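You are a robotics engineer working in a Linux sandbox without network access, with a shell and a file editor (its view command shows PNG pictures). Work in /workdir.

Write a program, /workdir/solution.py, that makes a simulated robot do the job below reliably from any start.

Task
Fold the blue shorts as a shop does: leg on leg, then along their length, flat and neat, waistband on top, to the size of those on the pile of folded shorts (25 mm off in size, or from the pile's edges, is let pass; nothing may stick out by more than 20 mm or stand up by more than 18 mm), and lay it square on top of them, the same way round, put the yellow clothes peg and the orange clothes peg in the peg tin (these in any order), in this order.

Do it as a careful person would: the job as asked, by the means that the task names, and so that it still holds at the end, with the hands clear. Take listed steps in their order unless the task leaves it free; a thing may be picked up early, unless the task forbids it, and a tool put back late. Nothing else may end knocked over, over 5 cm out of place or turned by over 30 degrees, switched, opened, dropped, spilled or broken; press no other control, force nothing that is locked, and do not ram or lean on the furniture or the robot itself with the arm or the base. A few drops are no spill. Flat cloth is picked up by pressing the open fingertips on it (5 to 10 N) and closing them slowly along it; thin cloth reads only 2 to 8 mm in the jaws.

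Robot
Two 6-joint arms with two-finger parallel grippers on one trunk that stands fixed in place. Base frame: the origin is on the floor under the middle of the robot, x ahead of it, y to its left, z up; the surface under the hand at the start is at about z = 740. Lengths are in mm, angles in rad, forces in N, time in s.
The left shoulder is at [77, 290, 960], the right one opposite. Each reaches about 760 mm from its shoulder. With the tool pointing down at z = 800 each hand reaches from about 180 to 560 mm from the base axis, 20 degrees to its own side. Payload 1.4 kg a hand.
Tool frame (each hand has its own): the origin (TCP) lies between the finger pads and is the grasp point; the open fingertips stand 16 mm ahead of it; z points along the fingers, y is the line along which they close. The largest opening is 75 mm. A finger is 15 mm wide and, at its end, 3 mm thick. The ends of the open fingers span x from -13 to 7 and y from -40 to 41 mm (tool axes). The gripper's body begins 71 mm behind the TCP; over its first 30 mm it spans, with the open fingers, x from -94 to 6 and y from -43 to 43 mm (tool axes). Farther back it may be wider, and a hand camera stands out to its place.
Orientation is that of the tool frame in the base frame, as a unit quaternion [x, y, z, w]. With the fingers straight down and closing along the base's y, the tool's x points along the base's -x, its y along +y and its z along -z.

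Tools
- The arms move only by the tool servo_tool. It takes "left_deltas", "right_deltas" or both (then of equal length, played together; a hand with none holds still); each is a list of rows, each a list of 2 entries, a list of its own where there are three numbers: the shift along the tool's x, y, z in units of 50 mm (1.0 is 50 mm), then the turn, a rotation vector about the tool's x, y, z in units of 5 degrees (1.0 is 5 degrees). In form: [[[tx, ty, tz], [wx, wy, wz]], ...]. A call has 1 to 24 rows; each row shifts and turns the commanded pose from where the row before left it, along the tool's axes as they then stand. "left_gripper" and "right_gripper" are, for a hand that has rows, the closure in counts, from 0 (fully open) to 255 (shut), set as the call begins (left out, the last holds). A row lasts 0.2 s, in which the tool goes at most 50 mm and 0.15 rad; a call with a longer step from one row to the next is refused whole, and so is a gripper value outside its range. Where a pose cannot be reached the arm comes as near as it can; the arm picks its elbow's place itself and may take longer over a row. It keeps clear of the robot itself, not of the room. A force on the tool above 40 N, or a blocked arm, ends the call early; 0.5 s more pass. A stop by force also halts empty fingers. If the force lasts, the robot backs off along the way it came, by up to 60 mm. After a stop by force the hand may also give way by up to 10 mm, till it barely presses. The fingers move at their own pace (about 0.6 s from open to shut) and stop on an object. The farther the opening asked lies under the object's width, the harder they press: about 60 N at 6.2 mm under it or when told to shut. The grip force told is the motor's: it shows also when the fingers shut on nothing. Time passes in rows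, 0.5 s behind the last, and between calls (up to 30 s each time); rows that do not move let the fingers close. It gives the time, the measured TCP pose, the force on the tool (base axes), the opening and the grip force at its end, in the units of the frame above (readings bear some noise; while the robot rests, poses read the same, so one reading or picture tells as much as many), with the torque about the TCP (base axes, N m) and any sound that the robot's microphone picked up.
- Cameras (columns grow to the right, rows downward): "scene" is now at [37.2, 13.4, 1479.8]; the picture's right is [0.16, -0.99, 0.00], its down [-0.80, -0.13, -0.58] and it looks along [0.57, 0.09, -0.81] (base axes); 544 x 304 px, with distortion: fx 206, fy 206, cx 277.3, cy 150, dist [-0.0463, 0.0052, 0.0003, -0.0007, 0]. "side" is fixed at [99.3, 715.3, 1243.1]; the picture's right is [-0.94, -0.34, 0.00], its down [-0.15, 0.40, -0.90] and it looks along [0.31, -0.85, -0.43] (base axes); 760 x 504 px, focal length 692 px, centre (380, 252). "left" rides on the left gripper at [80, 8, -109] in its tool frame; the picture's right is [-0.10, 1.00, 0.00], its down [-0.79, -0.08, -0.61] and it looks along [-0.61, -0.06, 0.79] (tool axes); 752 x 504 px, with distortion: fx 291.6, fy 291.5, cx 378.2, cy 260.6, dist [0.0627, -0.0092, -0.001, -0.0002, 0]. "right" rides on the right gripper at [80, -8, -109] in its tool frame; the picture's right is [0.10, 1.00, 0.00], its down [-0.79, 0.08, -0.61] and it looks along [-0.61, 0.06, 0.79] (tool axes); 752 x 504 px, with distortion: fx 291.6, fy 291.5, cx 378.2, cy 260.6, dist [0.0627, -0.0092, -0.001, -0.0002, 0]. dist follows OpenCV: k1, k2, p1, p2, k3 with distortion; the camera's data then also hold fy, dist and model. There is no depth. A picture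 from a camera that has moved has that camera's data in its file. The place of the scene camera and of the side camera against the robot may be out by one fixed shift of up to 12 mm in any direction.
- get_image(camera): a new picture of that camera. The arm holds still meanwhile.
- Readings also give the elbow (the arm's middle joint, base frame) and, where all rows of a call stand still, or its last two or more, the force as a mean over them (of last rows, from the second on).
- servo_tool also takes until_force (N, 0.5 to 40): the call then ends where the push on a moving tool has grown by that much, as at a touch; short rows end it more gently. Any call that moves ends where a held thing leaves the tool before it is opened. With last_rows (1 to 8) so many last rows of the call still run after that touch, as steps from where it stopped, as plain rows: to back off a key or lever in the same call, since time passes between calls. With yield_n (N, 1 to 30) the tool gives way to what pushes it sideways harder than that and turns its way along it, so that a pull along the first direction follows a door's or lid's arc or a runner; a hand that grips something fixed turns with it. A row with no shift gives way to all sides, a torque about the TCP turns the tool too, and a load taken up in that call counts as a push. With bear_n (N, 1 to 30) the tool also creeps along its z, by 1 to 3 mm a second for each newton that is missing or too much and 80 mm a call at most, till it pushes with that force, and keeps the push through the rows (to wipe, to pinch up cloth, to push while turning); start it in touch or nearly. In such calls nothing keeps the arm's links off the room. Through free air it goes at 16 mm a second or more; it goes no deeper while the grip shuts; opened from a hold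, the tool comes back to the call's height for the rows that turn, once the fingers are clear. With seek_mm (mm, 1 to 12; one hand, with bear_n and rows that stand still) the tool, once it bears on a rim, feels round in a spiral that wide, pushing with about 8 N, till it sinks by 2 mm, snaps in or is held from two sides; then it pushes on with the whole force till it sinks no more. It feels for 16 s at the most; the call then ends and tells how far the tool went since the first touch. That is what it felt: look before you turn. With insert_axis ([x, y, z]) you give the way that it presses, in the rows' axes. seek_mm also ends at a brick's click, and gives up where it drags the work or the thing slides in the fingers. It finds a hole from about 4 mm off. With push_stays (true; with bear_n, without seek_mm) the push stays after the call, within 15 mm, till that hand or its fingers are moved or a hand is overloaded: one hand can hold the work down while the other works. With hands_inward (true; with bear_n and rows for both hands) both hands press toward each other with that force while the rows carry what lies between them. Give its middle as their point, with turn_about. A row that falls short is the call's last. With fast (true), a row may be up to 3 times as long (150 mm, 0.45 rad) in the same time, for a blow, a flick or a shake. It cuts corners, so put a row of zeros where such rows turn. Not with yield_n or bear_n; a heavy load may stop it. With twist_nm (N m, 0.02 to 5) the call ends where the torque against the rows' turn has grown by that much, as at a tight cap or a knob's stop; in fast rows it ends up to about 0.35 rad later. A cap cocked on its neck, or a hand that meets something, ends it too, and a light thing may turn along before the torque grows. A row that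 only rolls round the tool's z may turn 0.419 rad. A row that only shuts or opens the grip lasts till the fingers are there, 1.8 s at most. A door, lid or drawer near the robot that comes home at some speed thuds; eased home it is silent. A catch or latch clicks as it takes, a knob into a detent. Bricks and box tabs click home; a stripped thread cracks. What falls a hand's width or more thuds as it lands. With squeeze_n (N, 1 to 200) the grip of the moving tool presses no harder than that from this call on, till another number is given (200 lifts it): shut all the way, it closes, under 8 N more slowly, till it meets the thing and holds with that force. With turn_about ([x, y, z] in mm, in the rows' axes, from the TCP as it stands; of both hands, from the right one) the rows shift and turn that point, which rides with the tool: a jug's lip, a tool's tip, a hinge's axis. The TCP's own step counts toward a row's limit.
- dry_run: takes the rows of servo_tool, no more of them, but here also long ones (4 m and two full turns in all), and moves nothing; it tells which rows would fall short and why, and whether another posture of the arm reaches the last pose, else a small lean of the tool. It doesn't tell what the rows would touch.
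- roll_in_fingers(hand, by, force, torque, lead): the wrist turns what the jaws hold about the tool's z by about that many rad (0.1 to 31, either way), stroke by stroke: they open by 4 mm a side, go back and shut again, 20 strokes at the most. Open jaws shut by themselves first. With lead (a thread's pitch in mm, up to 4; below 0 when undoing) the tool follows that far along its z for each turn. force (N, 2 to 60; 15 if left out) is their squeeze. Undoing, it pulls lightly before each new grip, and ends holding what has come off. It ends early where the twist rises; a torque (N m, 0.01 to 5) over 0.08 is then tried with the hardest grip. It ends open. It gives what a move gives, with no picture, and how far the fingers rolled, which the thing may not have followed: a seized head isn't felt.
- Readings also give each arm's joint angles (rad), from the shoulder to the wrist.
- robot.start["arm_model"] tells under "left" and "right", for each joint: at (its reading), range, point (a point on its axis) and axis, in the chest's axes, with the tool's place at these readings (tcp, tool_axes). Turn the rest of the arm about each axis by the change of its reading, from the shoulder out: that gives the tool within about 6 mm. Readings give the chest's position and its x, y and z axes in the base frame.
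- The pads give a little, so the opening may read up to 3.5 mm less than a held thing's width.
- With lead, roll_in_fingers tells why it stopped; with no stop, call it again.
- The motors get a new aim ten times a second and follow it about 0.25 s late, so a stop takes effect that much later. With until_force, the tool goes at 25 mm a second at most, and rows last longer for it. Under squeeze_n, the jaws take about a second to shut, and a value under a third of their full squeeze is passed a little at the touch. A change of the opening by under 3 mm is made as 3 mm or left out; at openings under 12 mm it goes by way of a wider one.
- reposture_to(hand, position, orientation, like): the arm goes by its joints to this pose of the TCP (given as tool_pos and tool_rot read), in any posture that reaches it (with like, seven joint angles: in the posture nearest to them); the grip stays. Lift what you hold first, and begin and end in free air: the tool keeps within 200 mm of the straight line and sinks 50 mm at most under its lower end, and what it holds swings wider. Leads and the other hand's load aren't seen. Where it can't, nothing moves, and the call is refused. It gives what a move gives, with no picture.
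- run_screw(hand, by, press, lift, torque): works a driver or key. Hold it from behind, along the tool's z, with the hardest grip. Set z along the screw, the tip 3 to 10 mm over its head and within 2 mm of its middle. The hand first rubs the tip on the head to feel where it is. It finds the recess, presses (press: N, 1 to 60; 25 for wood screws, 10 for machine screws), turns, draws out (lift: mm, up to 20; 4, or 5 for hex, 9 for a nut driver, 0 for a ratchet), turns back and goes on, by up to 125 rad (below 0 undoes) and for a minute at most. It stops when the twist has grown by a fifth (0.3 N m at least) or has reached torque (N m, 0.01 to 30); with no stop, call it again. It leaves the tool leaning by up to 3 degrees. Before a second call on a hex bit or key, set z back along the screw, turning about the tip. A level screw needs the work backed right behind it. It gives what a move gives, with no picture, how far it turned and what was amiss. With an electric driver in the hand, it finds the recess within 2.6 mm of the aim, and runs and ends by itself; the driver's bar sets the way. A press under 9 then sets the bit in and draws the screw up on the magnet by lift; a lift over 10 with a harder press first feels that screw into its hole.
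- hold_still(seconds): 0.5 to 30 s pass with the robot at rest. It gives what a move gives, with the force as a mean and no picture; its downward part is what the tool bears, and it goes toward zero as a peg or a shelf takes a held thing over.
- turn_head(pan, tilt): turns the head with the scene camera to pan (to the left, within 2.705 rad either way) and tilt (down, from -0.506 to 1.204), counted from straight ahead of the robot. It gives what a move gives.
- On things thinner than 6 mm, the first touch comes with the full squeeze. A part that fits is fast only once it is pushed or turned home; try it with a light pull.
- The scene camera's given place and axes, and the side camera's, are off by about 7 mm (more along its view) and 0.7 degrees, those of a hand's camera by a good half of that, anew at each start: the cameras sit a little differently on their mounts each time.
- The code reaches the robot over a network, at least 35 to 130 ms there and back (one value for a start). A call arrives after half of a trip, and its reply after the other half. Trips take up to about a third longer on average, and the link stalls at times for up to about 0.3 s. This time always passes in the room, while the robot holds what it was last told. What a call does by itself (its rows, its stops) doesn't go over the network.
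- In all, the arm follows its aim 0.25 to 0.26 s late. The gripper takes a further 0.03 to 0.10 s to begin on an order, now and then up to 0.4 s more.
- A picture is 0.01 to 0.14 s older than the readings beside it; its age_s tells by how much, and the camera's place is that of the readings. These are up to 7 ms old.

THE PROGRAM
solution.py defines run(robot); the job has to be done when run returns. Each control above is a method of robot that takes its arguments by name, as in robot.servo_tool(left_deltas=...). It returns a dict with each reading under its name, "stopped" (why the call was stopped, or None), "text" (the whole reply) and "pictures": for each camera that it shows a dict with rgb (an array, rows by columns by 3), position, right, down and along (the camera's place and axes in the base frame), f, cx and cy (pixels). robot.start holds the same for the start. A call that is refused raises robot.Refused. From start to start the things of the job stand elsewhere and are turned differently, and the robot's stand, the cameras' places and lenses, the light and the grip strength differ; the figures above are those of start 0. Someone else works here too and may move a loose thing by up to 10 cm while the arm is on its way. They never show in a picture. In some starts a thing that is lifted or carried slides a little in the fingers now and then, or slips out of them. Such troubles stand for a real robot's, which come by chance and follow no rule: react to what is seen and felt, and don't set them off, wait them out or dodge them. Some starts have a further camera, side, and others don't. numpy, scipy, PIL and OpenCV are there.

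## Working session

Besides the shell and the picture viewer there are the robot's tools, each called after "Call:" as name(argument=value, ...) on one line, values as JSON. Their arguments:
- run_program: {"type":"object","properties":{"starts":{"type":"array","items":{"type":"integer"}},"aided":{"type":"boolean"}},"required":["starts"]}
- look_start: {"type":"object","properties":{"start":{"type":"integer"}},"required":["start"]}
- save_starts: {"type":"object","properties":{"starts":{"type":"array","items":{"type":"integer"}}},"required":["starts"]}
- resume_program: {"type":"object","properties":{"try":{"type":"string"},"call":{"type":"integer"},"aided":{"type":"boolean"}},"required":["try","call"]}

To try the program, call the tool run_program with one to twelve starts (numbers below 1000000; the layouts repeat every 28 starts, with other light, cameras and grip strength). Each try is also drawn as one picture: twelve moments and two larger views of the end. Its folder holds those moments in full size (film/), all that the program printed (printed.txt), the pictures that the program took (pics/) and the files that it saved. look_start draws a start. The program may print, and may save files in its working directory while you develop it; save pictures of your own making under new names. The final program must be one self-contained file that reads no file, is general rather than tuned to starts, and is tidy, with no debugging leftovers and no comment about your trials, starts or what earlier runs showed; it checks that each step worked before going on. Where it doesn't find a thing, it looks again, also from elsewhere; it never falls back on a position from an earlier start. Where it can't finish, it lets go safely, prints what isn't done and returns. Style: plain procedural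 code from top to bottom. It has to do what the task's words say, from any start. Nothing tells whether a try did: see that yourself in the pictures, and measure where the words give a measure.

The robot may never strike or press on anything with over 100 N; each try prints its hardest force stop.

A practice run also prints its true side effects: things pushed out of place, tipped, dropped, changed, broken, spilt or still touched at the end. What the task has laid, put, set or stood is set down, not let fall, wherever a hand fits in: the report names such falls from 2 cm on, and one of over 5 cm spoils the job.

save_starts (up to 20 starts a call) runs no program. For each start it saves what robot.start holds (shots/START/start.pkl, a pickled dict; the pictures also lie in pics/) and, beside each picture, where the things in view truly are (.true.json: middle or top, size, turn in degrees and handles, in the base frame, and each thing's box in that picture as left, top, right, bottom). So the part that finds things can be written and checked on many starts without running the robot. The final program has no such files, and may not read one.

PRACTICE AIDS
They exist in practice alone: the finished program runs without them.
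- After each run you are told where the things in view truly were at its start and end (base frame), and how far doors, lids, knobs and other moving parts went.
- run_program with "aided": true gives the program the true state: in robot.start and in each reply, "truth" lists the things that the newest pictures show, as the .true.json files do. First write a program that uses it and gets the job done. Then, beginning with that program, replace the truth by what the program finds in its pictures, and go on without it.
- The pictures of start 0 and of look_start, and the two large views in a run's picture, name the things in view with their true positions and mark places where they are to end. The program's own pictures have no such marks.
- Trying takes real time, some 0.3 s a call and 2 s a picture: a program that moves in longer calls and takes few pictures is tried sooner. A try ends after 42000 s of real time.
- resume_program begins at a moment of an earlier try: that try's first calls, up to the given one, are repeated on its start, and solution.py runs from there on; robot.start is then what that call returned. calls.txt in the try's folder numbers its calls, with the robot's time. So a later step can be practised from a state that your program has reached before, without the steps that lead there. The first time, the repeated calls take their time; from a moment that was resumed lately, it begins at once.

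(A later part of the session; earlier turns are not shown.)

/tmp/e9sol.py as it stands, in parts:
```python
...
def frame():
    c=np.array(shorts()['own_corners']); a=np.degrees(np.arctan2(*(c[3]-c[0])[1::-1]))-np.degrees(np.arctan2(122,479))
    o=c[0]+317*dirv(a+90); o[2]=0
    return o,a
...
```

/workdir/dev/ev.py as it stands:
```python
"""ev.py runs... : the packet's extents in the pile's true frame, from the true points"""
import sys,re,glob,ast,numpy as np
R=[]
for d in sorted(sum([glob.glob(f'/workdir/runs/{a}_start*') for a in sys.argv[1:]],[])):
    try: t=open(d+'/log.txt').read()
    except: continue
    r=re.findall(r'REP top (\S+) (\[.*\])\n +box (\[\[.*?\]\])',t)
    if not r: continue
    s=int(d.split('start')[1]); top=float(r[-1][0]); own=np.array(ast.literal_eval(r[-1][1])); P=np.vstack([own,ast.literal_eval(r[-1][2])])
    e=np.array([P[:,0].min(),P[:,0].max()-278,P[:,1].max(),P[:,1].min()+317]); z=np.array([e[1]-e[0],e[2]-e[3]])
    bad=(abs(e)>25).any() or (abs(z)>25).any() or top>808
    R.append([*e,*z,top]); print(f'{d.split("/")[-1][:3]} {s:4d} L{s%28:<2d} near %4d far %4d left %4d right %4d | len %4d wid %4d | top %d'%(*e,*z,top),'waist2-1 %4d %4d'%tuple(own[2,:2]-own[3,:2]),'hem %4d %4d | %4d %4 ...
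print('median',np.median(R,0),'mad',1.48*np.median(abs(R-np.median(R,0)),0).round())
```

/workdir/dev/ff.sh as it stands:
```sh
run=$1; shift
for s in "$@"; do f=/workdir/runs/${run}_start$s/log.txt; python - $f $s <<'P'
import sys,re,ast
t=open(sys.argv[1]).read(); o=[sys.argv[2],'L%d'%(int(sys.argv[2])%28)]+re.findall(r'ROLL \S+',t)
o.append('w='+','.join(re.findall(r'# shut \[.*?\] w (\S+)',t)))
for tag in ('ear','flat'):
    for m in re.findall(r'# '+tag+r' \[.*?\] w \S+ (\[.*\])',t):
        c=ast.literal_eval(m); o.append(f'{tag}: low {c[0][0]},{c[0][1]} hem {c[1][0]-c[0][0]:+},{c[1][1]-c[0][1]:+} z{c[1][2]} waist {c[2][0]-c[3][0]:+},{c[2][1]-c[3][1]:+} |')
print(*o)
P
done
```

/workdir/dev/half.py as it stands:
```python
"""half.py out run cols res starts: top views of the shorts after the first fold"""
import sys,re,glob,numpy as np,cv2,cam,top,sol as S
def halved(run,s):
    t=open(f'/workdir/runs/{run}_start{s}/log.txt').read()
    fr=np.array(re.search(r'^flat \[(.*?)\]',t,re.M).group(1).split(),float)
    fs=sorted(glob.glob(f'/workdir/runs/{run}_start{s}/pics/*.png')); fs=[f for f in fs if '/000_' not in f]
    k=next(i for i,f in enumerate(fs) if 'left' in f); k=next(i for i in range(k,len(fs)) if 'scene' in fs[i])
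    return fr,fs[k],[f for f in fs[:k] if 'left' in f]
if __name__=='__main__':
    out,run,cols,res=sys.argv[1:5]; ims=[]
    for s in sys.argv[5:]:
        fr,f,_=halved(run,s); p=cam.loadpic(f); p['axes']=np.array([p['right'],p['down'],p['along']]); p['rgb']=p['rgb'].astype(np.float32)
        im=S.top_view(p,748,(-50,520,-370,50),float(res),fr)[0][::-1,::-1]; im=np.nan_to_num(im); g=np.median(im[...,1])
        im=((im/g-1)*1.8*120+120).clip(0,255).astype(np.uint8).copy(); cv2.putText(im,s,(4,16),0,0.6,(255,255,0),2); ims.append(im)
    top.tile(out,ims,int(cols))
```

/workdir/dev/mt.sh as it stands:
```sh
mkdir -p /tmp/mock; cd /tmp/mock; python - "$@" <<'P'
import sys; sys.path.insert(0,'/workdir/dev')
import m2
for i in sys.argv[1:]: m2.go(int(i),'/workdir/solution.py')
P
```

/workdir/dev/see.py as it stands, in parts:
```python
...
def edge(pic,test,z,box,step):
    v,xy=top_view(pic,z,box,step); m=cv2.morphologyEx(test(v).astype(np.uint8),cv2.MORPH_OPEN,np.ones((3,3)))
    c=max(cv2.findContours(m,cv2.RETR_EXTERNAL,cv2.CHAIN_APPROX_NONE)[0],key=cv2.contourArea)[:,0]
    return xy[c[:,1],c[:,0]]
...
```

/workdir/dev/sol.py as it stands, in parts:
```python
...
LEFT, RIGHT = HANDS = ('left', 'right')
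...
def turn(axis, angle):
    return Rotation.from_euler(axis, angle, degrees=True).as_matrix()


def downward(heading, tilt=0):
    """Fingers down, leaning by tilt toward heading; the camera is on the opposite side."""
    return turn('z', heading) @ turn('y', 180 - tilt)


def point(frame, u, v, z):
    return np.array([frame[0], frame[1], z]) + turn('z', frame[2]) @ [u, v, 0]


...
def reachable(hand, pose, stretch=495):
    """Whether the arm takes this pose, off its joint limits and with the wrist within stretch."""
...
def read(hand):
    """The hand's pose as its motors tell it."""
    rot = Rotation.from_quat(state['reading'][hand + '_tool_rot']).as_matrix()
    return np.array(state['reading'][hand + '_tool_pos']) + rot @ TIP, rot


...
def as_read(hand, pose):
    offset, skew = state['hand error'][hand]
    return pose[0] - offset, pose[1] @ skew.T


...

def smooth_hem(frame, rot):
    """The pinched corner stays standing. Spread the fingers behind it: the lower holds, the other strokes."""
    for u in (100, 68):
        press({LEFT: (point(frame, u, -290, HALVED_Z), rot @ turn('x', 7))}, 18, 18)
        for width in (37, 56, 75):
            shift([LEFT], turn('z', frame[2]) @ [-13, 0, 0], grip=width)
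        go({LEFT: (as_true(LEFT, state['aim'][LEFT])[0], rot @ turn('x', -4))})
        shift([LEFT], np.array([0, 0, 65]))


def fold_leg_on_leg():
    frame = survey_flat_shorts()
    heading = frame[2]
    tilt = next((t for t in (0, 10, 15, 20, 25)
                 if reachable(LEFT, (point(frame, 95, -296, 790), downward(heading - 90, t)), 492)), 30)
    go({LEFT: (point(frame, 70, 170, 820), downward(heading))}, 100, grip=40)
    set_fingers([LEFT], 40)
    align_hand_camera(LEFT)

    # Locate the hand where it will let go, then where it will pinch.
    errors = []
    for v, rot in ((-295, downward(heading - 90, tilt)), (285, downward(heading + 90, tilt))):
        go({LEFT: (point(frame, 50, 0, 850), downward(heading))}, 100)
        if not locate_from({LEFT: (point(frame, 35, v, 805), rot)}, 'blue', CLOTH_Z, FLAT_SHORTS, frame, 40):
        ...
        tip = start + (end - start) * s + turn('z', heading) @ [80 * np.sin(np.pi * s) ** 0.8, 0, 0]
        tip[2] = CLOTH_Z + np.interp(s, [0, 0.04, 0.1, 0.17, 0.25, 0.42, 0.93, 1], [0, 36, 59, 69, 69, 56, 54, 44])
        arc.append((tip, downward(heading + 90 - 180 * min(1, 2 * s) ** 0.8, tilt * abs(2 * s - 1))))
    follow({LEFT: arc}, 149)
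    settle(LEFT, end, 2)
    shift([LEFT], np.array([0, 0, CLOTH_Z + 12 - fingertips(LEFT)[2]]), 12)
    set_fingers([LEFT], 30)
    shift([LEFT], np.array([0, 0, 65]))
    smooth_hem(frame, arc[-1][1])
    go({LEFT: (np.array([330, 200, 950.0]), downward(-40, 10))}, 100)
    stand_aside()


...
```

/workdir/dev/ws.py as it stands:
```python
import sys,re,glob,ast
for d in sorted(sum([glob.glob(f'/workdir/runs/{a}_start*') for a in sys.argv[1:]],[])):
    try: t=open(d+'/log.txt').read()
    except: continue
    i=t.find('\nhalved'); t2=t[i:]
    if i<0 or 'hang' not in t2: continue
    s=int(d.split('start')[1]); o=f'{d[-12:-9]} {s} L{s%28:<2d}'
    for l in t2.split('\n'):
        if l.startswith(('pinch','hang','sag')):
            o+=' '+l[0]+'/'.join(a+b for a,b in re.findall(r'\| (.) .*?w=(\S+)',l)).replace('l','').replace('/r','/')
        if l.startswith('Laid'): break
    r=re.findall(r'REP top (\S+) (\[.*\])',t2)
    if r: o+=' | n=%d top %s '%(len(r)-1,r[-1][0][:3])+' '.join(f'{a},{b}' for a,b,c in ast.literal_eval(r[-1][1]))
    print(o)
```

```bash
cd /workdir/dev; python - <<'E'
s=open('sol.py').read()
def rep(a,b):
    global s
    assert s.count(a)==1,(s.count(a),a)
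    s=s.replace(a,b)
rep('''def smooth_hem(frame, rot):
    """The pinched corner stays standing. Spread the fingers behind it: the lower holds, the other strokes."""
''','''def across_rotation(frame, u, z, roll, stretch):
    """The least tilt, and its rotation, in which the left hand reaches the far leg's outer edge."""
    for tilt in (0, 10, 15, 20, 25, 30, 35):
        rot = downward(frame[2] - 90, tilt)
        if reachable(LEFT, as_read(LEFT, (point(frame, u, -296, z), rot @ turn('x', roll))), stretch):
            break
    return tilt, rot


def smooth_hem(frame):
    """The pinched corner stays standing. Spread the fingers behind it: the lower holds, the other strokes."""
    rot = across_rotation(frame, 100, 790, 7, 498)[1]
''')
rep('''    tilt = next((t for t in (0, 10, 15, 20, 25)
                 if reachable(LEFT, (point(frame, 95, -296, 790), downward(heading - 90, t)), 492)), 30)
''','''    tilt = across_rotation(frame, 85, 790, 0, 492)[0]
''')
rep("smooth_hem(frame, arc[-1][1])","smooth_hem(frame)")
open('sol.py','w').write(s)
E
cat sol.py devtail.py e17.py > ../solution.py; bash mt.sh 9 10 2 16 11 6 26 8
```

```text
9 t 135 calls 127 pics 31 {'post': (85, 64, 'c'), 'stand': (61, 70, 'c')} []
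10 t 131 calls 127 pics 31 {'post': (95, 63, 'c'), 'stand': (56, 70, 'c')} []
2 t 135 calls 127 pics 31 {'post': (85, 64, 'c'), 'stand': (45, 66, 'c')} []
16 t 133 calls 127 pics 31 {'post': (98, 63, 'c'), 'stand': (48, 66, 'c')} []
11 t 133 calls 127 pics 31 {'post': (119, 63, 'c'), 'stand': (51, 66, 'c')} []
6 t 137 calls 127 pics 31 {'post': (96, 63, 'c'), 'stand': (49, 66, 'c')} []
26 t 132 calls 127 pics 31 {'post': (145, 63, 'c'), 'stand': (67, 70, 'c')} []
8 t 135 calls 129 pics 31 {'post': (96, 63, 'c'), 'stand': (60, 70, 'c')} []
```

Call:
run_program(starts=[458,459,464,474,452,450,456,457,462,468,471,486], aided=true)

```text
start 458: the program ran to its end; ended at 161 s after 136 calls; force stops 0; side effects: none; picture: runs/025_start458/film.png
truly, at the start (base frame, mm): blue shorts middle [553.0, 160.0, 743.0], its own corners (two of the hem, then the upper outer ends) [[315.0, -157.0, 746.0], [315.0, 477.0, 746.0], [795.0, 358.0, 747.0], [794.0, -35.0, 750.0]], the middle of its top edge [795.0, 160.0, 743.0], 100% lying open; yellow clothes peg middle [377.0, -183.0, 748.0], turned 7.0 degrees; peg tin top [443.0, -288.0, 744.0], turned -108.0 degrees; orange clothes peg middle [320.0, -256.0, 748.0], turned 3.0 degrees; peg tin middle [443.0, -288.0, 765.0], turned -108.0 degrees; red stopper middle [443.0, -545.0, 785.0], turned -90.0 degrees; folded red shorts middle [683.0, -305.0, 764.0], turned -87.0 degrees; folded beige shorts middle [677.0, -300.0, 748.0], turned -89.0 degrees; green stopper middle [495.0, -545.0, 785.0], turned -90.0 degrees
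truly, at the end (base frame, mm): blue shorts middle [644.0, -284.0, 782.0], its own corners (two of the hem, then the upper outer ends) [[646.0, -425.0, 773.0], [555.0, -454.0, 751.0], [811.0, -341.0, 791.0], [827.0, -326.0, 777.0]], the middle of its top edge [814.0, -153.0, 796.0], 32% lying open; yellow clothes peg middle [445.0, -301.0, 752.0], turned 5.0 degrees; peg tin top [443.0, -288.0, 744.0], turned -108.0 degrees; orange clothes peg middle [442.0, -278.0, 753.0], turned 12.0 degrees; red stopper middle [443.0, -545.0, 785.0], turned -90.0 degrees; mustard pot middle [435.0, -655.0, 762.0], turned -90.0 degrees; green stopper middle [495.0, -545.0, 785.0], turned -90.0 degrees; blue liner middle [435.0, -735.0, 767.0], turned -90.0 degrees; mustard lid middle [556.0, -545.0, 774.0], turned -90.0 degrees; peg tin middle [443.0, -288.0, 765.0], turned -108.0 degrees

start 459: the program ran to its end; ended at 142 s after 122 calls; force stops 0; side effects: none; picture: runs/025_start459/film.png
truly, at the start (base frame, mm): blue shorts middle [553.0, 160.0, 743.0], its own corners (two of the hem, then the upper outer ends) [[315.0, -157.0, 746.0], [315.0, 477.0, 746.0], [795.0, 358.0, 747.0], [794.0, -35.0, 750.0]], the middle of its top edge [795.0, 160.0, 743.0], 100% lying open; yellow clothes peg middle [382.0, -192.0, 748.0], turned -15.0 degrees; peg tin top [405.0, -388.0, 744.0], turned -102.0 degrees; orange clothes peg middle [402.0, -269.0, 748.0], turned 25.0 degrees; peg tin middle [405.0, -388.0, 765.0], turned -102.0 degrees; red stopper middle [443.0, -545.0, 785.0], turned -90.0 degrees; folded red shorts middle [659.0, -338.0, 764.0], turned -93.0 degrees; folded beige shorts middle [653.0, -332.0, 748.0], turned -95.0 degrees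; green stopper middle [495.0, -545.0, 785.0], turned -90.0 degrees; mustard lid middle [556.0, -545.0, 774.0], turned -90.0 degrees
truly, at the end (base frame, mm): blue shorts middle [657.0, -324.0, 782.0], its own corners (two of the hem, then the upper outer ends) [[705.0, -494.0, 774.0], [629.0, -483.0, 773.0], [807.0, -397.0, 784.0], [814.0, -383.0, 762.0]], the middle of its top edge [820.0, -205.0, 791.0], 31% lying open; yellow clothes peg middle [409.0, -396.0, 752.0], turned 6.0 degrees; peg tin top [405.0, -388.0, 744.0], turned -102.0 degrees; orange clothes peg middle [412.0, -387.0, 769.0], turned 2.0 degrees; red stopper middle [443.0, -545.0, 785.0], turned -90.0 degrees; peg tin middle [405.0, -388.0, 765.0], turned -102.0 degrees; green stopper middle [495.0, -545.0, 785.0], turned -90.0 degrees; mustard pot middle [435.0, -655.0, 762.0], turned -90.0 degrees; blue liner middle [435.0, -735.0, 767.0], turned -90.0 degrees; mustard lid middle [556.0, -545.0, 774.0], turned -90.0 degrees; cruet post middle [615.0, -545.0, 806.0], turned -90.0 degrees

start 464: the program ran to its end; ended at 228 s after 187 calls; force stops 0; side effects: none; picture: runs/025_start464/film.png
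truly, at the start (base frame, mm): blue shorts middle [553.0, 210.0, 743.0], its own corners (two of the hem, then the upper outer ends) [[315.0, -107.0, 746.0], [315.0, 527.0, 746.0], [795.0, 408.0, 747.0], [794.0, 15.0, 750.0]], the middle of its top edge [795.0, 210.0, 743.0], 100% lying open; yellow clothes peg middle [346.0, -133.0, 748.0], turned -8.0 degrees; peg tin top [423.0, -335.0, 744.0], turned -122.0 degrees; orange clothes peg middle [451.0, -217.0, 748.0], turned 26.0 degrees; peg tin middle [423.0, -335.0, 765.0], turned -122.0 degrees; red stopper middle [443.0, -495.0, 785.0], turned -90.0 degrees; folded red shorts middle [669.0, -263.0, 764.0], turned -93.0 degrees; green stopper middle [495.0, -495.0, 785.0], turned -90.0 degrees; folded beige shorts middle [664.0, -257.0, 748.0], turned -95.0 degrees; mustard lid middle [556.0, -495.0, 774.0], turned -90.0 degrees; cruet post middle [615.0, -495.0, 806.0], turned -90.0 degrees
truly, at the end (base frame, mm): blue shorts middle [661.0, -244.0, 781.0], its own corners (two of the hem, then the upper outer ends) [[723.0, -429.0, 779.0], [691.0, -428.0, 769.0], [801.0, -299.0, 791.0], [817.0, -301.0, 780.0]], the middle of its top edge [808.0, -114.0, 790.0], 31% lying open; yellow clothes peg middle [353.0, -139.0, 749.0], turned -14.0 degrees; peg tin top [426.0, -331.0, 744.0], turned -120.0 degrees; orange clothes peg middle [428.0, -332.0, 752.0], turned 18.0 degrees; red stopper middle [443.0, -495.0, 785.0], turned -90.0 degrees; mustard pot middle [435.0, -605.0, 762.0], turned -90.0 degrees; green stopper middle [495.0, -495.0, 785.0], turned -90.0 degrees; peg tin middle [426.0, -331.0, 765.0], turned -120.0 degrees; blue liner middle [435.0, -685.0, 767.0], turned -90.0 degrees; mustard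 lid middle [556.0, -495.0, 774.0], turned -90.0 degrees; cruet post middle [615.0, -495.0, 806.0], turned -90.0 degrees

start 474: the program ran to its end; ended at 148 s after 128 calls; force stops 0; side effects: none; picture: runs/025_start474/film.png
truly, at the start (base frame, mm): blue shorts middle [553.0, 160.0, 743.0], its own corners (two of the hem, then the upper outer ends) [[315.0, -157.0, 746.0], [315.0, 477.0, 746.0], [795.0, 358.0, 747.0], [794.0, -35.0, 750.0]], the middle of its top edge [795.0, 160.0, 743.0], 100% lying open; yellow clothes peg middle [354.0, -192.0, 748.0], turned 18.0 degrees; peg tin top [383.0, -371.0, 744.0], turned -91.0 degrees; orange clothes peg middle [316.0, -262.0, 748.0], turned -164.0 degrees; peg tin middle [383.0, -371.0, 765.0], turned -91.0 degrees; folded red shorts middle [614.0, -321.0, 764.0], turned -91.0 degrees; folded beige shorts middle [608.0, -315.0, 748.0], turned -93.0 degrees
truly, at the end (base frame, mm): blue shorts middle [602.0, -286.0, 782.0], its own corners (two of the hem, then the upper outer ends) [[660.0, -477.0, 774.0], [636.0, -447.0, 784.0], [753.0, -308.0, 790.0], [765.0, -331.0, 778.0]], the middle of its top edge [730.0, -144.0, 761.0], 31% lying open; yellow clothes peg middle [383.0, -385.0, 752.0], turned -7.0 degrees; peg tin top [383.0, -371.0, 744.0], turned -91.0 degrees; orange clothes peg middle [377.0, -363.0, 753.0], turned 170.0 degrees; red stopper middle [443.0, -545.0, 785.0], turned -90.0 degrees; peg tin middle [383.0, -371.0, 765.0], turned -91.0 degrees; green stopper middle [495.0, -545.0, 785.0], turned -90.0 degrees; mustard pot middle [435.0, -655.0, 762.0], turned -90.0 degrees; blue liner middle [435.0, -735.0, 767.0], turned -90.0 degrees; mustard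 lid middle [556.0, -545.0, 774.0], turned -90.0 degrees

start 452: the program ran to its end; ended at 145 s after 125 calls; force stops 0; side effects: none; picture: runs/025_start452/film.png
truly, at the start (base frame, mm): blue shorts middle [453.0, 210.0, 743.0], its own corners (two of the hem, then the upper outer ends) [[215.0, -107.0, 746.0], [215.0, 527.0, 746.0], [695.0, 408.0, 747.0], [694.0, 15.0, 750.0]], the middle of its top edge [695.0, 210.0, 743.0], 100% lying open; yellow clothes peg middle [272.0, -158.0, 748.0], turned 1.0 degrees; peg tin top [261.0, -343.0, 744.0], turned -100.0 degrees; orange clothes peg middle [240.0, -222.0, 748.0], turned -7.0 degrees; peg tin middle [261.0, -343.0, 765.0], turned -100.0 degrees; folded red shorts middle [507.0, -280.0, 764.0], turned -92.0 degrees; folded beige shorts middle [501.0, -274.0, 748.0], turned -94.0 degrees; red stopper middle [343.0, -495.0, 785.0], turned -90.0 degrees; green stopper middle [395.0, -495.0, 785.0], turned -90.0 degrees; mustard lid middle [456.0, -495.0, 774.0], turned -90.0 degrees; cruet post middle [515.0, -495.0, 806.0], turned -90.0 degrees; mustard pot middle [335.0, -605.0, 762.0], turned -90.0 degrees
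truly, at the end (base frame, mm): blue shorts middle [500.0, -263.0, 783.0], its own corners (two of the hem, then the upper outer ends) [[577.0, -433.0, 775.0], [568.0, -434.0, 770.0], [638.0, -331.0, 791.0], [650.0, -320.0, 776.0]], the middle of its top edge [652.0, -143.0, 795.0], 30% lying open; yellow clothes peg middle [255.0, -357.0, 752.0], turned 1.0 degrees; peg tin top [261.0, -343.0, 744.0], turned -100.0 degrees; orange clothes peg middle [254.0, -336.0, 753.0], turned 6.0 degrees; red stopper middle [343.0, -495.0, 785.0], turned -90.0 degrees; green stopper middle [395.0, -495.0, 785.0], turned -90.0 degrees; mustard pot middle [335.0, -605.0, 762.0], turned -90.0 degrees; peg tin middle [261.0, -343.0, 765.0], turned -100.0 degrees; blue liner middle [335.0, -685.0, 767.0], turned -90.0 degrees; mustard lid middle [456.0, -495.0, 774.0], turned -90.0 degrees; cruet post middle [515.0, -495.0, 806.0], turned -90.0 degrees; gallery plate middle [475.0, -632.0, 748.0], turned -90.0 degrees

start 450: the program ran to its end; ended at 153 s after 124 calls; force stops 0; side effects: none; picture: runs/025_start450/film.png
truly, at the start (base frame, mm): blue shorts middle [503.0, 310.0, 743.0], its own corners (two of the hem, then the upper outer ends) [[265.0, -7.0, 746.0], [265.0, 627.0, 746.0], [745.0, 508.0, 747.0], [744.0, 115.0, 750.0]], the middle of its top edge [745.0, 310.0, 743.0], 100% lying open; yellow clothes peg middle [286.0, -30.0, 748.0], turned -8.0 degrees; peg tin top [351.0, -243.0, 744.0], turned -67.0 degrees; orange clothes peg middle [262.0, -114.0, 748.0], turned -134.0 degrees; peg tin middle [351.0, -243.0, 765.0], turned -67.0 degrees; folded red shorts middle [589.0, -171.0, 764.0], turned -85.0 degrees; folded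 beige shorts middle [583.0, -166.0, 748.0], turned -88.0 degrees; red stopper middle [393.0, -395.0, 785.0], turned -90.0 degrees; green stopper middle [445.0, -395.0, 785.0], turned -90.0 degrees; mustard lid middle [506.0, -395.0, 774.0], turned -90.0 degrees; cruet post middle [565.0, -395.0, 806.0], turned -90.0 degrees
truly, at the end (base frame, mm): blue shorts middle [577.0, -143.0, 782.0], its own corners (two of the hem, then the upper outer ends) [[639.0, -323.0, 782.0], [628.0, -321.0, 773.0], [739.0, -169.0, 789.0], [751.0, -158.0, 772.0]], the middle of its top edge [708.0, 17.0, 794.0], 31% lying open; yellow clothes peg middle [351.0, -260.0, 752.0], turned -3.0 degrees; peg tin top [351.0, -243.0, 744.0], turned -67.0 degrees; orange clothes peg middle [346.0, -233.0, 753.0], turned 179.0 degrees; mustard pot middle [385.0, -505.0, 762.0], turned -90.0 degrees; blue liner middle [385.0, -585.0, 767.0], turned -90.0 degrees; red stopper middle [393.0, -395.0, 785.0], turned -90.0 degrees; green stopper middle [445.0, -395.0, 785.0], turned -90.0 degrees; mustard lid middle [506.0, -395.0, 774.0], turned -90.0 degrees; peg tin middle [351.0, -243.0, 765.0], turned -67.0 degrees; gallery plate middle [525.0, -532.0, 748.0], turned -90.0 degrees; cruet post middle [565.0, -395.0, 806.0], turned -90.0 degrees; cruet base middle [500.0, -740.0, 768.0], turned -90.0 degrees

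start 456: the program ran to its end; ended at 162 s after 134 calls; force stops 0; side effects: none; picture: runs/025_start456/film.png
truly, at the start (base frame, mm): blue shorts middle [403.0, 210.0, 743.0], its own corners (two of the hem, then the upper outer ends) [[165.0, -107.0, 746.0], [165.0, 527.0, 746.0], [645.0, 408.0, 747.0], [644.0, 15.0, 750.0]], the middle of its top edge [645.0, 210.0, 743.0], 100% lying open; yellow clothes peg middle [211.0, -161.0, 748.0], turned 6.0 degrees; peg tin top [229.0, -360.0, 744.0], turned -89.0 degrees; orange clothes peg middle [258.0, -270.0, 748.0], turned 8.0 degrees; folded red shorts middle [482.0, -279.0, 764.0], turned -91.0 degrees; green stopper middle [345.0, -495.0, 785.0], turned -90.0 degrees; mustard lid middle [406.0, -495.0, 774.0], turned -90.0 degrees; folded beige shorts middle [476.0, -274.0, 748.0], turned -94.0 degrees; cruet post middle [465.0, -495.0, 806.0], turned -90.0 degrees; peg tin middle [229.0, -360.0, 765.0], turned -89.0 degrees; red stopper middle [293.0, -495.0, 785.0], turned -90.0 degrees; mustard pot middle [285.0, -605.0, 762.0], turned -90.0 degrees; gallery plate middle [425.0, -632.0, 748.0], turned -90.0 degrees; blue liner middle [285.0, -685.0, 767.0], turned -90.0 degrees
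truly, at the end (base frame, mm): blue shorts middle [471.0, -260.0, 781.0], its own corners (two of the hem, then the upper outer ends) [[543.0, -434.0, 774.0], [512.0, -439.0, 773.0], [619.0, -313.0, 796.0], [625.0, -316.0, 778.0]], the middle of its top edge [621.0, -128.0, 792.0], 31% lying open; yellow clothes peg middle [232.0, -376.0, 752.0], turned 3.0 degrees; peg tin top [229.0, -360.0, 744.0], turned -89.0 degrees; orange clothes peg middle [229.0, -353.0, 753.0], turned 17.0 degrees; red stopper middle [293.0, -495.0, 785.0], turned -90.0 degrees; green stopper middle [345.0, -495.0, 785.0], turned -90.0 degrees; mustard pot middle [285.0, -605.0, 762.0], turned -90.0 degrees; mustard lid middle [406.0, -495.0, 774.0], turned -90.0 degrees; peg tin middle [229.0, -360.0, 765.0], turned -89.0 degrees; blue liner middle [285.0, -685.0, 767.0], turned -90.0 degrees; cruet post middle [465.0, -495.0, 806.0], turned -90.0 degrees; gallery plate middle [425.0, -632.0, 748.0], turned -90.0 degrees; folded red shorts middle [482.0, -279.0, 764.0], turned -91.0 degrees; folded beige shorts middle [476.0, -273.0, 748.0], turned -94.0 degrees; cruet base middle [400.0, -840.0, 768.0], turned -90.0 degrees

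start 457: the program ran to its end; ended at 149 s after 125 calls; force stops 0; side effects: none; picture: runs/025_start457/film.png
truly, at the start (base frame, mm): blue shorts middle [453.0, 210.0, 743.0], its own corners (two of the hem, then the upper outer ends) [[215.0, -107.0, 746.0], [215.0, 527.0, 746.0], [695.0, 408.0, 747.0], [694.0, 15.0, 750.0]], the middle of its top edge [695.0, 210.0, 743.0], 100% lying open; yellow clothes peg middle [256.0, -135.0, 748.0], turned -13.0 degrees; peg tin top [344.0, -357.0, 744.0], turned -104.0 degrees; orange clothes peg middle [363.0, -168.0, 748.0], turned 34.0 degrees; peg tin middle [344.0, -357.0, 765.0], turned -104.0 degrees; folded red shorts middle [614.0, -248.0, 764.0], turned -88.0 degrees; folded beige shorts middle [607.0, -243.0, 748.0], turned -90.0 degrees; red stopper middle [343.0, -495.0, 785.0], turned -90.0 degrees; green stopper middle [395.0, -495.0, 785.0], turned -90.0 degrees; mustard lid middle [456.0, -495.0, 774.0], turned -90.0 degrees; cruet post middle [515.0, -495.0, 806.0], turned -90.0 degrees; mustard pot middle [335.0, -605.0, 762.0], turned -90.0 degrees
truly, at the end (base frame, mm): blue shorts middle [589.0, -219.0, 783.0], its own corners (two of the hem, then the upper outer ends) [[684.0, -385.0, 773.0], [664.0, -365.0, 773.0], [742.0, -235.0, 791.0], [756.0, -238.0, 777.0]], the middle of its top edge [703.0, -55.0, 766.0], 31% lying open; yellow clothes peg middle [347.0, -367.0, 752.0], turned 4.0 degrees; peg tin top [344.0, -357.0, 744.0], turned -104.0 degrees; orange clothes peg middle [339.0, -338.0, 753.0], turned 15.0 degrees; red stopper middle [343.0, -495.0, 785.0], turned -90.0 degrees; mustard pot middle [335.0, -605.0, 762.0], turned -90.0 degrees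; green stopper middle [395.0, -495.0, 785.0], turned -90.0 degrees; blue liner middle [335.0, -685.0, 767.0], turned -90.0 degrees; mustard lid middle [456.0, -495.0, 774.0], turned -90.0 degrees; peg tin middle [344.0, -357.0, 765.0], turned -104.0 degrees; cruet post middle [515.0, -495.0, 806.0], turned -90.0 degrees; gallery plate middle [475.0, -632.0, 748.0], turned -90.0 degrees

start 462: the program ran to its end; ended at 145 s after 124 calls; force stops 0; side effects: none; picture: runs/025_start462/film.png
truly, at the start (base frame, mm): blue shorts middle [503.0, 310.0, 743.0], its own corners (two of the hem, then the upper outer ends) [[265.0, -7.0, 746.0], [265.0, 627.0, 746.0], [745.0, 508.0, 747.0], [744.0, 115.0, 750.0]], the middle of its top edge [745.0, 310.0, 743.0], 100% lying open; yellow clothes peg middle [344.0, -61.0, 748.0], turned 2.0 degrees; peg tin top [364.0, -246.0, 744.0], turned -93.0 degrees; orange clothes peg middle [351.0, -130.0, 748.0], turned 9.0 degrees; peg tin middle [364.0, -246.0, 765.0], turned -93.0 degrees; red stopper middle [393.0, -395.0, 785.0], turned -90.0 degrees; green stopper middle [445.0, -395.0, 785.0], turned -90.0 degrees; folded red shorts middle [638.0, -170.0, 764.0], turned -93.0 degrees; folded beige shorts middle [633.0, -165.0, 748.0], turned -95.0 degrees; mustard lid middle [506.0, -395.0, 774.0], turned -90.0 degrees; cruet post middle [565.0, -395.0, 806.0], turned -90.0 degrees
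truly, at the end (base frame, mm): blue shorts middle [622.0, -141.0, 782.0], its own corners (two of the hem, then the upper outer ends) [[653.0, -305.0, 773.0], [626.0, -299.0, 773.0], [770.0, -195.0, 795.0], [784.0, -183.0, 777.0]], the middle of its top edge [775.0, -8.0, 793.0], 31% lying open; yellow clothes peg middle [362.0, -261.0, 752.0], turned -9.0 degrees; peg tin top [364.0, -246.0, 744.0], turned -93.0 degrees; orange clothes peg middle [368.0, -241.0, 753.0], turned -3.0 degrees; mustard pot middle [385.0, -505.0, 762.0], turned -90.0 degrees; blue liner middle [385.0, -585.0, 767.0], turned -90.0 degrees; red stopper middle [393.0, -395.0, 785.0], turned -90.0 degrees; green stopper middle [445.0, -395.0, 785.0], turned -90.0 degrees; mustard lid middle [506.0, -395.0, 774.0], turned -90.0 degrees; peg tin middle [364.0, -246.0, 765.0], turned -93.0 degrees; gallery plate middle [525.0, -532.0, 748.0], turned -90.0 degrees; cruet post middle [565.0, -395.0, 806.0], turned -90.0 degrees; cruet base middle [500.0, -740.0, 768.0], turned -90.0 degrees

start 468: the program ran to its end; ended at 148 s after 126 calls; force stops 0; side effects: orange clothes peg was let fall 2 cm into its place; picture: runs/025_start468/film.png
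truly, at the start (base frame, mm): blue shorts middle [503.0, 260.0, 743.0], its own corners (two of the hem, then the upper outer ends) [[265.0, -57.0, 746.0], [265.0, 577.0, 746.0], [745.0, 458.0, 747.0], [744.0, 65.0, 750.0]], the middle of its top edge [745.0, 260.0, 743.0], 100% lying open; yellow clothes peg middle [321.0, -96.0, 748.0], turned 6.0 degrees; peg tin top [335.0, -281.0, 744.0], turned -58.0 degrees; orange clothes peg middle [406.0, -152.0, 748.0], turned -1.0 degrees; red stopper middle [393.0, -445.0, 785.0], turned -90.0 degrees; green stopper middle [445.0, -445.0, 785.0], turned -90.0 degrees; mustard pot middle [385.0, -555.0, 762.0], turned -90.0 degrees; peg tin middle [335.0, -281.0, 765.0], turned -58.0 degrees; blue liner middle [385.0, -635.0, 767.0], turned -90.0 degrees; mustard lid middle [506.0, -445.0, 774.0], turned -90.0 degrees; cruet post middle [565.0, -445.0, 806.0], turned -90.0 degrees; gallery plate middle [525.0, -582.0, 748.0], turned -90.0 degrees
truly, at the end (base frame, mm): blue shorts middle [642.0, -206.0, 781.0], its own corners (two of the hem, then the upper outer ends) [[698.0, -390.0, 782.0], [688.0, -394.0, 773.0], [785.0, -267.0, 791.0], [803.0, -253.0, 780.0]], the middle of its top edge [793.0, -82.0, 800.0], 31% lying open; yellow clothes peg middle [340.0, -295.0, 752.0], turned 9.0 degrees; peg tin top [335.0, -281.0, 744.0], turned -58.0 degrees; orange clothes peg middle [332.0, -263.0, 753.0], turned 4.0 degrees; red stopper middle [393.0, -445.0, 785.0], turned -90.0 degrees; mustard pot middle [385.0, -555.0, 762.0], turned -90.0 degrees; blue liner middle [385.0, -635.0, 767.0], turned -90.0 degrees; green stopper middle [445.0, -445.0, 785.0], turned -90.0 degrees; peg tin middle [335.0, -281.0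, 765.0], turned -58.0 degrees; mustard lid middle [506.0, -445.0, 774.0], turned -90.0 degrees; cruet post middle [565.0, -445.0, 806.0], turned -90.0 degrees; gallery plate middle [525.0, -582.0, 748.0], turned -90.0 degrees

start 471: the program ran to its end; ended at 157 s after 127 calls; force stops 0; side effects: none; picture: runs/025_start471/film.png
truly, at the start (base frame, mm): blue shorts middle [453.0, 260.0, 743.0], its own corners (two of the hem, then the upper outer ends) [[215.0, -57.0, 746.0], [215.0, 577.0, 746.0], [695.0, 458.0, 747.0], [694.0, 65.0, 750.0]], the middle of its top edge [695.0, 260.0, 743.0], 100% lying open; yellow clothes peg middle [313.0, -75.0, 748.0], turned -7.0 degrees; peg tin top [247.0, -277.0, 744.0], turned -85.0 degrees; orange clothes peg middle [245.0, -159.0, 748.0], turned -74.0 degrees; peg tin middle [247.0, -277.0, 765.0], turned -85.0 degrees; folded red shorts middle [519.0, -234.0, 764.0], turned -87.0 degrees; folded beige shorts middle [513.0, -229.0, 748.0], turned -90.0 degrees; red stopper middle [343.0, -445.0, 785.0], turned -90.0 degrees; green stopper middle [395.0, -445.0, 785.0], turned -90.0 degrees; mustard lid middle [456.0, -445.0, 774.0], turned -90.0 degrees; cruet post middle [515.0, -445.0, 806.0], turned -90.0 degrees
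truly, at the end (base frame, mm): blue shorts middle [508.0, -209.0, 782.0], its own corners (two of the hem, then the upper outer ends) [[597.0, -377.0, 773.0], [564.0, -366.0, 773.0], [656.0, -251.0, 793.0], [671.0, -236.0, 778.0]], the middle of its top edge [638.0, -63.0, 796.0], 31% lying open; yellow clothes peg middle [245.0, -294.0, 752.0], turned 0.0 degrees; peg tin top [247.0, -277.0, 744.0], turned -85.0 degrees; orange clothes peg middle [246.0, -270.0, 752.0], turned 18.0 degrees; red stopper middle [343.0, -445.0, 785.0], turned -90.0 degrees; mustard pot middle [335.0, -555.0, 762.0], turned -90.0 degrees; green stopper middle [395.0, -445.0, 785.0], turned -90.0 degrees; blue liner middle [335.0, -635.0, 767.0], turned -90.0 degrees; mustard lid middle [456.0, -445.0, 774.0], turned -90.0 degrees; peg tin middle [247.0, -277.0, 765.0], turned -85.0 degrees; cruet post middle [515.0, -445.0, 806.0], turned -90.0 degrees; gallery plate middle [475.0, -582.0, 748.0], turned -90.0 degrees; cruet base middle [450.0, -790.0, 768.0], turned -90.0 degrees

start 486: the program ran to its end; ended at 156 s after 135 calls; force stops 0; side effects: none; picture: runs/025_start486/film.png
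truly, at the start (base frame, mm): blue shorts middle [553.0, 160.0, 743.0], its own corners (two of the hem, then the upper outer ends) [[315.0, -157.0, 746.0], [315.0, 477.0, 746.0], [795.0, 358.0, 747.0], [794.0, -35.0, 750.0]], the middle of its top edge [795.0, 160.0, 743.0], 100% lying open; yellow clothes peg middle [377.0, -183.0, 748.0], turned 7.0 degrees; peg tin top [443.0, -288.0, 744.0], turned -108.0 degrees; orange clothes peg middle [320.0, -256.0, 748.0], turned 3.0 degrees; peg tin middle [443.0, -288.0, 765.0], turned -108.0 degrees; red stopper middle [443.0, -545.0, 785.0], turned -90.0 degrees; folded red shorts middle [683.0, -305.0, 764.0], turned -87.0 degrees; folded beige shorts middle [677.0, -300.0, 748.0], turned -89.0 degrees; green stopper middle [495.0, -545.0, 785.0], turned -90.0 degrees; mustard lid middle [556.0, -545.0, 774.0], turned -90.0 degrees; cruet post middle [615.0, -545.0, 806.0], turned -90.0 degrees
truly, at the end (base frame, mm): blue shorts middle [676.0, -282.0, 781.0], its own corners (two of the hem, then the upper outer ends) [[722.0, -450.0, 774.0], [629.0, -422.0, 773.0], [839.0, -337.0, 777.0], [852.0, -316.0, 761.0]], the middle of its top edge [830.0, -150.0, 796.0], 32% lying open; yellow clothes peg middle [430.0, -306.0, 752.0], turned 5.0 degrees; peg tin top [430.0, -293.0, 744.0], turned -105.0 degrees; orange clothes peg middle [426.0, -280.0, 753.0], turned 18.0 degrees; red stopper middle [443.0, -545.0, 785.0], turned -90.0 degrees; mustard pot middle [435.0, -655.0, 762.0], turned -90.0 degrees; green stopper middle [495.0, -545.0, 785.0], turned -90.0 degrees; blue liner middle [435.0, -735.0, 767.0], turned -90.0 degrees; peg tin middle [430.0, -293.0, 765.0], turned -105.0 degrees; mustard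 lid middle [556.0, -545.0, 774.0], turned -90.0 degrees
```

```bash
cd /workdir/dev; S="458 459 464 474 452 450 456 457 462 468 471 486"; bash ff.sh 025 $S; python ev.py 025; python ws.py 025; python lat.py 025; bash summ.sh 025 '!!|\?\?|dry .*short|REPOST|cut short|Not done|Traceback' $S; python top.py a 025 last 4 1.2 $S; python half.py b 025 6 1.6 $S
```

```text
458 L10 ROLL 0 w=5.1 ear: low 1,-319 hem +26,+2 z762 waist -6,+1 | flat: low 8,-359 hem +10,+9 z765 waist -8,-12 |
459 L11 ROLL 0 w=4.3 ear: low 1,-319 hem +46,-13 z764 waist -6,-4 | flat: low 19,-350 hem +20,-10 z768 waist -6,-5 |
464 L16 ROLL 0 w=3.3 ear: low 0,-320 hem +41,-10 z760 waist -10,+17 | flat: low 9,-338 hem +25,+0 z764 waist -10,+16 |
474 L26 ROLL 0 w=4.3 ear: low -1,-320 hem +38,+12 z765 waist -4,+21 | flat: low 15,-352 hem +14,+21 z759 waist -5,+20 |
452 L4 ROLL 0 w=5.1 ear: low 1,-320 hem +10,+3 z767 waist -9,-7 | flat: low 5,-332 hem -5,+3 z760 waist -8,-7 |
450 L2 ROLL 0 w=4.8 ear: low 1,-319 hem +20,+3 z769 waist -5,+0 | flat: low 5,-323 hem +0,+1 z758 waist -5,-1 |
456 L8 ROLL 0 w=7.3 ear: low 2,-322 hem +30,-6 z760 waist +8,+12 | flat: low 12,-330 hem +18,-6 z760 waist +8,+12 |
457 L9 ROLL 0 w=3.5 ear: low 1,-320 hem +14,+14 z763 waist -5,+11 | flat: low 7,-326 hem +0,+11 z756 waist -5,+11 |
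462 L14 ROLL 0 w=4.6 ear: low 1,-319 hem +31,+6 z770 waist -6,-3 | flat: low 6,-322 hem -1,+1 z759 waist -6,-3 |
468 L20 ROLL 0 w=3.6 ear: low 1,-320 hem +32,-2 z767 waist -7,-14 | flat: low 0,-320 hem -1,-7 z759 waist -8,-15 |
471 L23 ROLL 0 w=4.3 ear: low 1,-320 hem +31,+5 z771 waist -6,+0 | flat: low 7,-323 hem -6,+1 z752 waist -6,+0 |
486 L10 ROLL 0 w=23.1 ear: low 1,-320 hem +46,-1 z768 waist -5,+5 | flat: low 18,-357 hem +20,-1 z769 waist -2,+3 |
025  450 L2  near   13 far   24 left   20 right    3 | len   11 wid   17 | top 807 waist2-1  -13  -10 hem  176 -314 |  165 -311 n=1 
025  452 L4  near    3 far    5 left  -13 right    7 | len    2 wid  -20 | top 815 waist2-1  -11  -11 hem  214 -308 |  205 -310 n=1 BAD
025  456 L8  near   -2 far    5 left   -5 right    0 | len    7 wid   -5 | top 802 waist2-1   -6    2 hem  203 -312 |  172 -317 n=1 
025  457 L9  near  -11 far    3 left   32 right   20 | len   14 wid   12 | top 813 waist2-1  -14    4 hem  204 -297 |  185 -277 n=1 BAD
025  458 L10 near  -46 far    4 left   -5 right   17 | len   50 wid  -22 | top 813 waist2-1  -17  -14 hem   96 -276 |    3 -300 n=1 BAD
025  459 L11 near    4 far   18 left  -17 right    6 | len   14 wid  -23 | top 805 waist2-1   -6  -14 hem  193 -311 |  117 -304 n=1 
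025  462 L14 near    2 far    7 left   16 right   25 | len    5 wid   -9 | top 803 waist2-1  -13  -13 hem  161 -292 |  134 -287 n=1 
025  464 L16 near    7 far   11 left   -2 right   -5 | len    4 wid    3 | top 805 waist2-1  -16    1 hem  202 -321 |  170 -322 n=1 
025  468 L20 near    2 far    3 left   12 right    2 | len    1 wid   10 | top 804 waist2-1  -17  -15 hem  188 -310 |  179 -315 n=1 
025  471 L23 near    7 far   13 left   12 right   12 | len    6 wid    0 | top 801 waist2-1  -16  -14 hem  209 -305 |  177 -292 n=1 
025  474 L26 near    8 far   12 left   30 right    4 | len    4 wid   26 | top 814 waist2-1  -12   22 hem  188 -313 |  163 -284 n=1 BAD
025  486 L10 near   -6 far   29 left   -2 right   12 | len   35 wid  -14 | top 803 waist2-1  -14  -20 hem  170 -305 |   79 -272 n=1 BAD
median [  2.5   9.    5.    6.5   6.5  -2.5 805. ] mad [ 5.92  5.92 14.8   8.88  5.92 20.72  2.96]
025 450 L2  p8.5/6.5 h8.5/6.2 s8.5/6.0 s8.0/5.2 | n=1 top 807 176,-314 165,-311 289,-169 302,-159 274,19
025 452 L4  p7.4/6.7 h7.0/6.1 s6.7/5.4 s6.7/5.4 | n=1 top 815 214,-308 205,-310 272,-204 283,-193 279,-16
025 456 L8  p6.7/8.1 h6.2/7.0 s5.3/6.7 s5.0/6.7 | n=1 top 802 203,-312 172,-317 277,-190 283,-192 275,-5
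025 457 L9  p9.2/6.8 h8.5/6.5 s8.2/6.5 s7.8/6.2 | n=1 top 813 204,-297 185,-277 267,-149 281,-153 235,32
025 458 L10 p7.5/7.2 pr9.9 h6.9/9.3 s6.6/9.0 s6.3/9.0 | n=1 top 813 96,-276 3,-300 265,-201 282,-187 278,-13
025 459 L11 p6.5/8.2 h6.0/6.7 s5.0/6.5 s5.0/4.3 | n=1 top 805 193,-311 117,-304 290,-209 296,-195 293,-17
025 462 L14 p6.9/7.3 h6.6/6.9 s6.3/6.9 s5.9/6.6 | n=1 top 803 161,-292 134,-287 272,-176 285,-163 267,11
025 464 L16 p6.9/8.6 h6.6/5.0 s6.6/4.6 s6.3/4.3 | n=1 top 805 202,-321 170,-322 273,-187 289,-188 270,-2
025 468 L20 p8.0/6.2 h7.8/6.0 s7.8/6.0 s7.6/5.8 | n=1 top 804 188,-310 179,-315 264,-180 281,-165 256,5
025 471 L23 p9.0/7.6 h8.3/6.8 s7.9/6.8 s7.9/6.1 | n=1 top 801 209,-305 177,-292 275,-182 291,-168 267,7
025 474 L26 p8.7/3.7 pr6.8 h7.1/6.2 s6.8/4.7 s6.5/4.3 | n=1 top 814 188,-313 163,-284 278,-143 290,-165 252,21
025 486 L10 p7.7/2.5 pr6.2 h7.2/4.9 s6.6/4.8 s4.5/4.5 | n=1 top 803 170,-305 79,-272 293,-198 307,-178 294,-11
025  450 L2  pile err    2   -1 -0.2 grip  -22 hands   15  -28   13 -228 | nearL   13  -11 nearR   13 -275 neck  274   19 cen  129 -129 hem -314 meas 274 268 22 -168
025  452 L4  pile err    0   -2  0.2 grip  -29 hands   14  -33   13 -234 | nearL   12  -22 nearR    3 -269 neck  279  -16 cen  131 -141 hem -308 meas 270 268 -10 -202
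025  456 L8  pile err    1   -1 -0.7 grip  -23 hands   18  -33   14 -228 | nearL   13  -12 nearR   -2 -269 neck  275   -5 cen  128 -139 hem -312 meas 270 268 0 -190
025  457 L9  pile err    6   -6  0.0 grip  -26 hands   21  -34   15 -230 | nearL  -11  -24 nearR   34 -288 neck  235   32 cen  115 -128 hem -297 meas 254 190 -52 -152
025  458 L10 pile err    7    0  0.9 grip  -27 hands   19  -27   13 -241 | nearL    9   -5 nearR  -46 -286 neck  278  -13 cen  101 -135 hem -276 meas 270 268 0 -196
025  459 L11 pile err    1   -9  0.0 grip  -26 hands   14  -32   13 -235 | nearL   28  -18 nearR    4 -284 neck  293  -17 cen  136 -144 hem -311 meas 280 278 -10 -206
025  462 L14 pile err    1   -1  0.2 grip  -22 hands   18  -25   12 -227 | nearL    2  -15 nearR   12 -283 neck  267   11 cen  122 -130 hem -292 meas 266 258 18 -174
025  464 L16 pile err   -2   -9 -0.1 grip  -26 hands   12  -26   13 -235 | nearL   15  -13 nearR    7 -272 neck  270   -2 cen  130 -139 hem -321 meas 266 262 0 -186
025  468 L20 pile err   -4    0 -1.0 grip  -22 hands   14  -23   15 -234 | nearL    2   -1 nearR    8 -285 neck  256    5 cen  117 -132 hem -310 meas 258 250 12 -178
025  471 L23 pile err   -3   -2 -0.8 grip  -26 hands   15  -31   14 -233 | nearL   13  -12 nearR    7 -268 neck  267    7 cen  129 -132 hem -305 meas 268 262 12 -180
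025  474 L26 pile err   -6    0 -0.4 grip  -26 hands   14  -28   14 -233 | nearL    8   -6 nearR   15 -264 neck  252   21 cen  126 -123 hem -313 meas 264 218 -14 -160
025  486 L10 pile err    2   -3  0.5 grip  -25 hands   17  -29   14 -237 | nearL   16  -13 nearR   -6 -272 neck  294  -11 cen  133 -135 hem -305 meas 282 280 2 -190
== 458 (10)
Move cut short: out of reach
 !! ['right hand out of reach,approached as far as the arm can: row 1 (row 1: joint 4 at its end (1 is at the shoulder); short by 21.0 mm and 0.0 r
 ?? [[23.8,0.02],[69.04,0.06]] []
== 459 (11)
 ?? [[62.45,0.14],[15.9,0.04]] []
 ?? [[63.59,0.17],[16.71,0.04]] []
 ?? [[61.97,0.16],[15.64,0.03]] []
== 464 (16)
 ?? [[56.26,0.12],[10.69,0.05]] []
Not done: the yellow peg in the tin
== 474 (26)
Not done: the blue shorts folded square on the pile
== 452 (4)
== 450 (2)
== 456 (8)
 ?? [[58.22,0.13],[12.82,0.04]] []
 ?? [[56.67,0.14],[9.89,0.03]] []
Move cut short: out of reach
 !! ['right hand out of reach,approached as far as the arm can: row 3 (row 3: joint 3 at its end (1 is at the shoulder); short by 8.0 mm and 0.0 ra
== 457 (9)
Not done: the blue shorts folded square on the pile
== 462 (14)
== 468 (20)
Not done: the blue shorts folded square on the pile
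== 471 (23)
== 486 (10)
Move cut short: out of reach
 !! ['right hand out of reach,approached as far as the arm can: row 4 (row 4: joint 4 at its end (1 is at the shoulder); short by 12.0 mm and 0.052
Move cut short: out of reach
 !! ['right hand out of reach,approached as far as the arm can: row 1 (row 1: joint 4 at its end (1 is at the shoulder); short by 31.0 mm and 0.0 r
 ?? [[25.87,0.02],[98.99,0.14]] []
 ?? [[28.44,0.06],[56.57,0.13]] []
 ?? [[28.44,0.06],[61.64,0.13]] []
 ?? [[28.51,0.06],[55.65,0.08]] []
 ?? [[28.43,0.06],[56.03,0.08]] []
 ?? [[55.5,0.12],[17.3,0.05]] []
```

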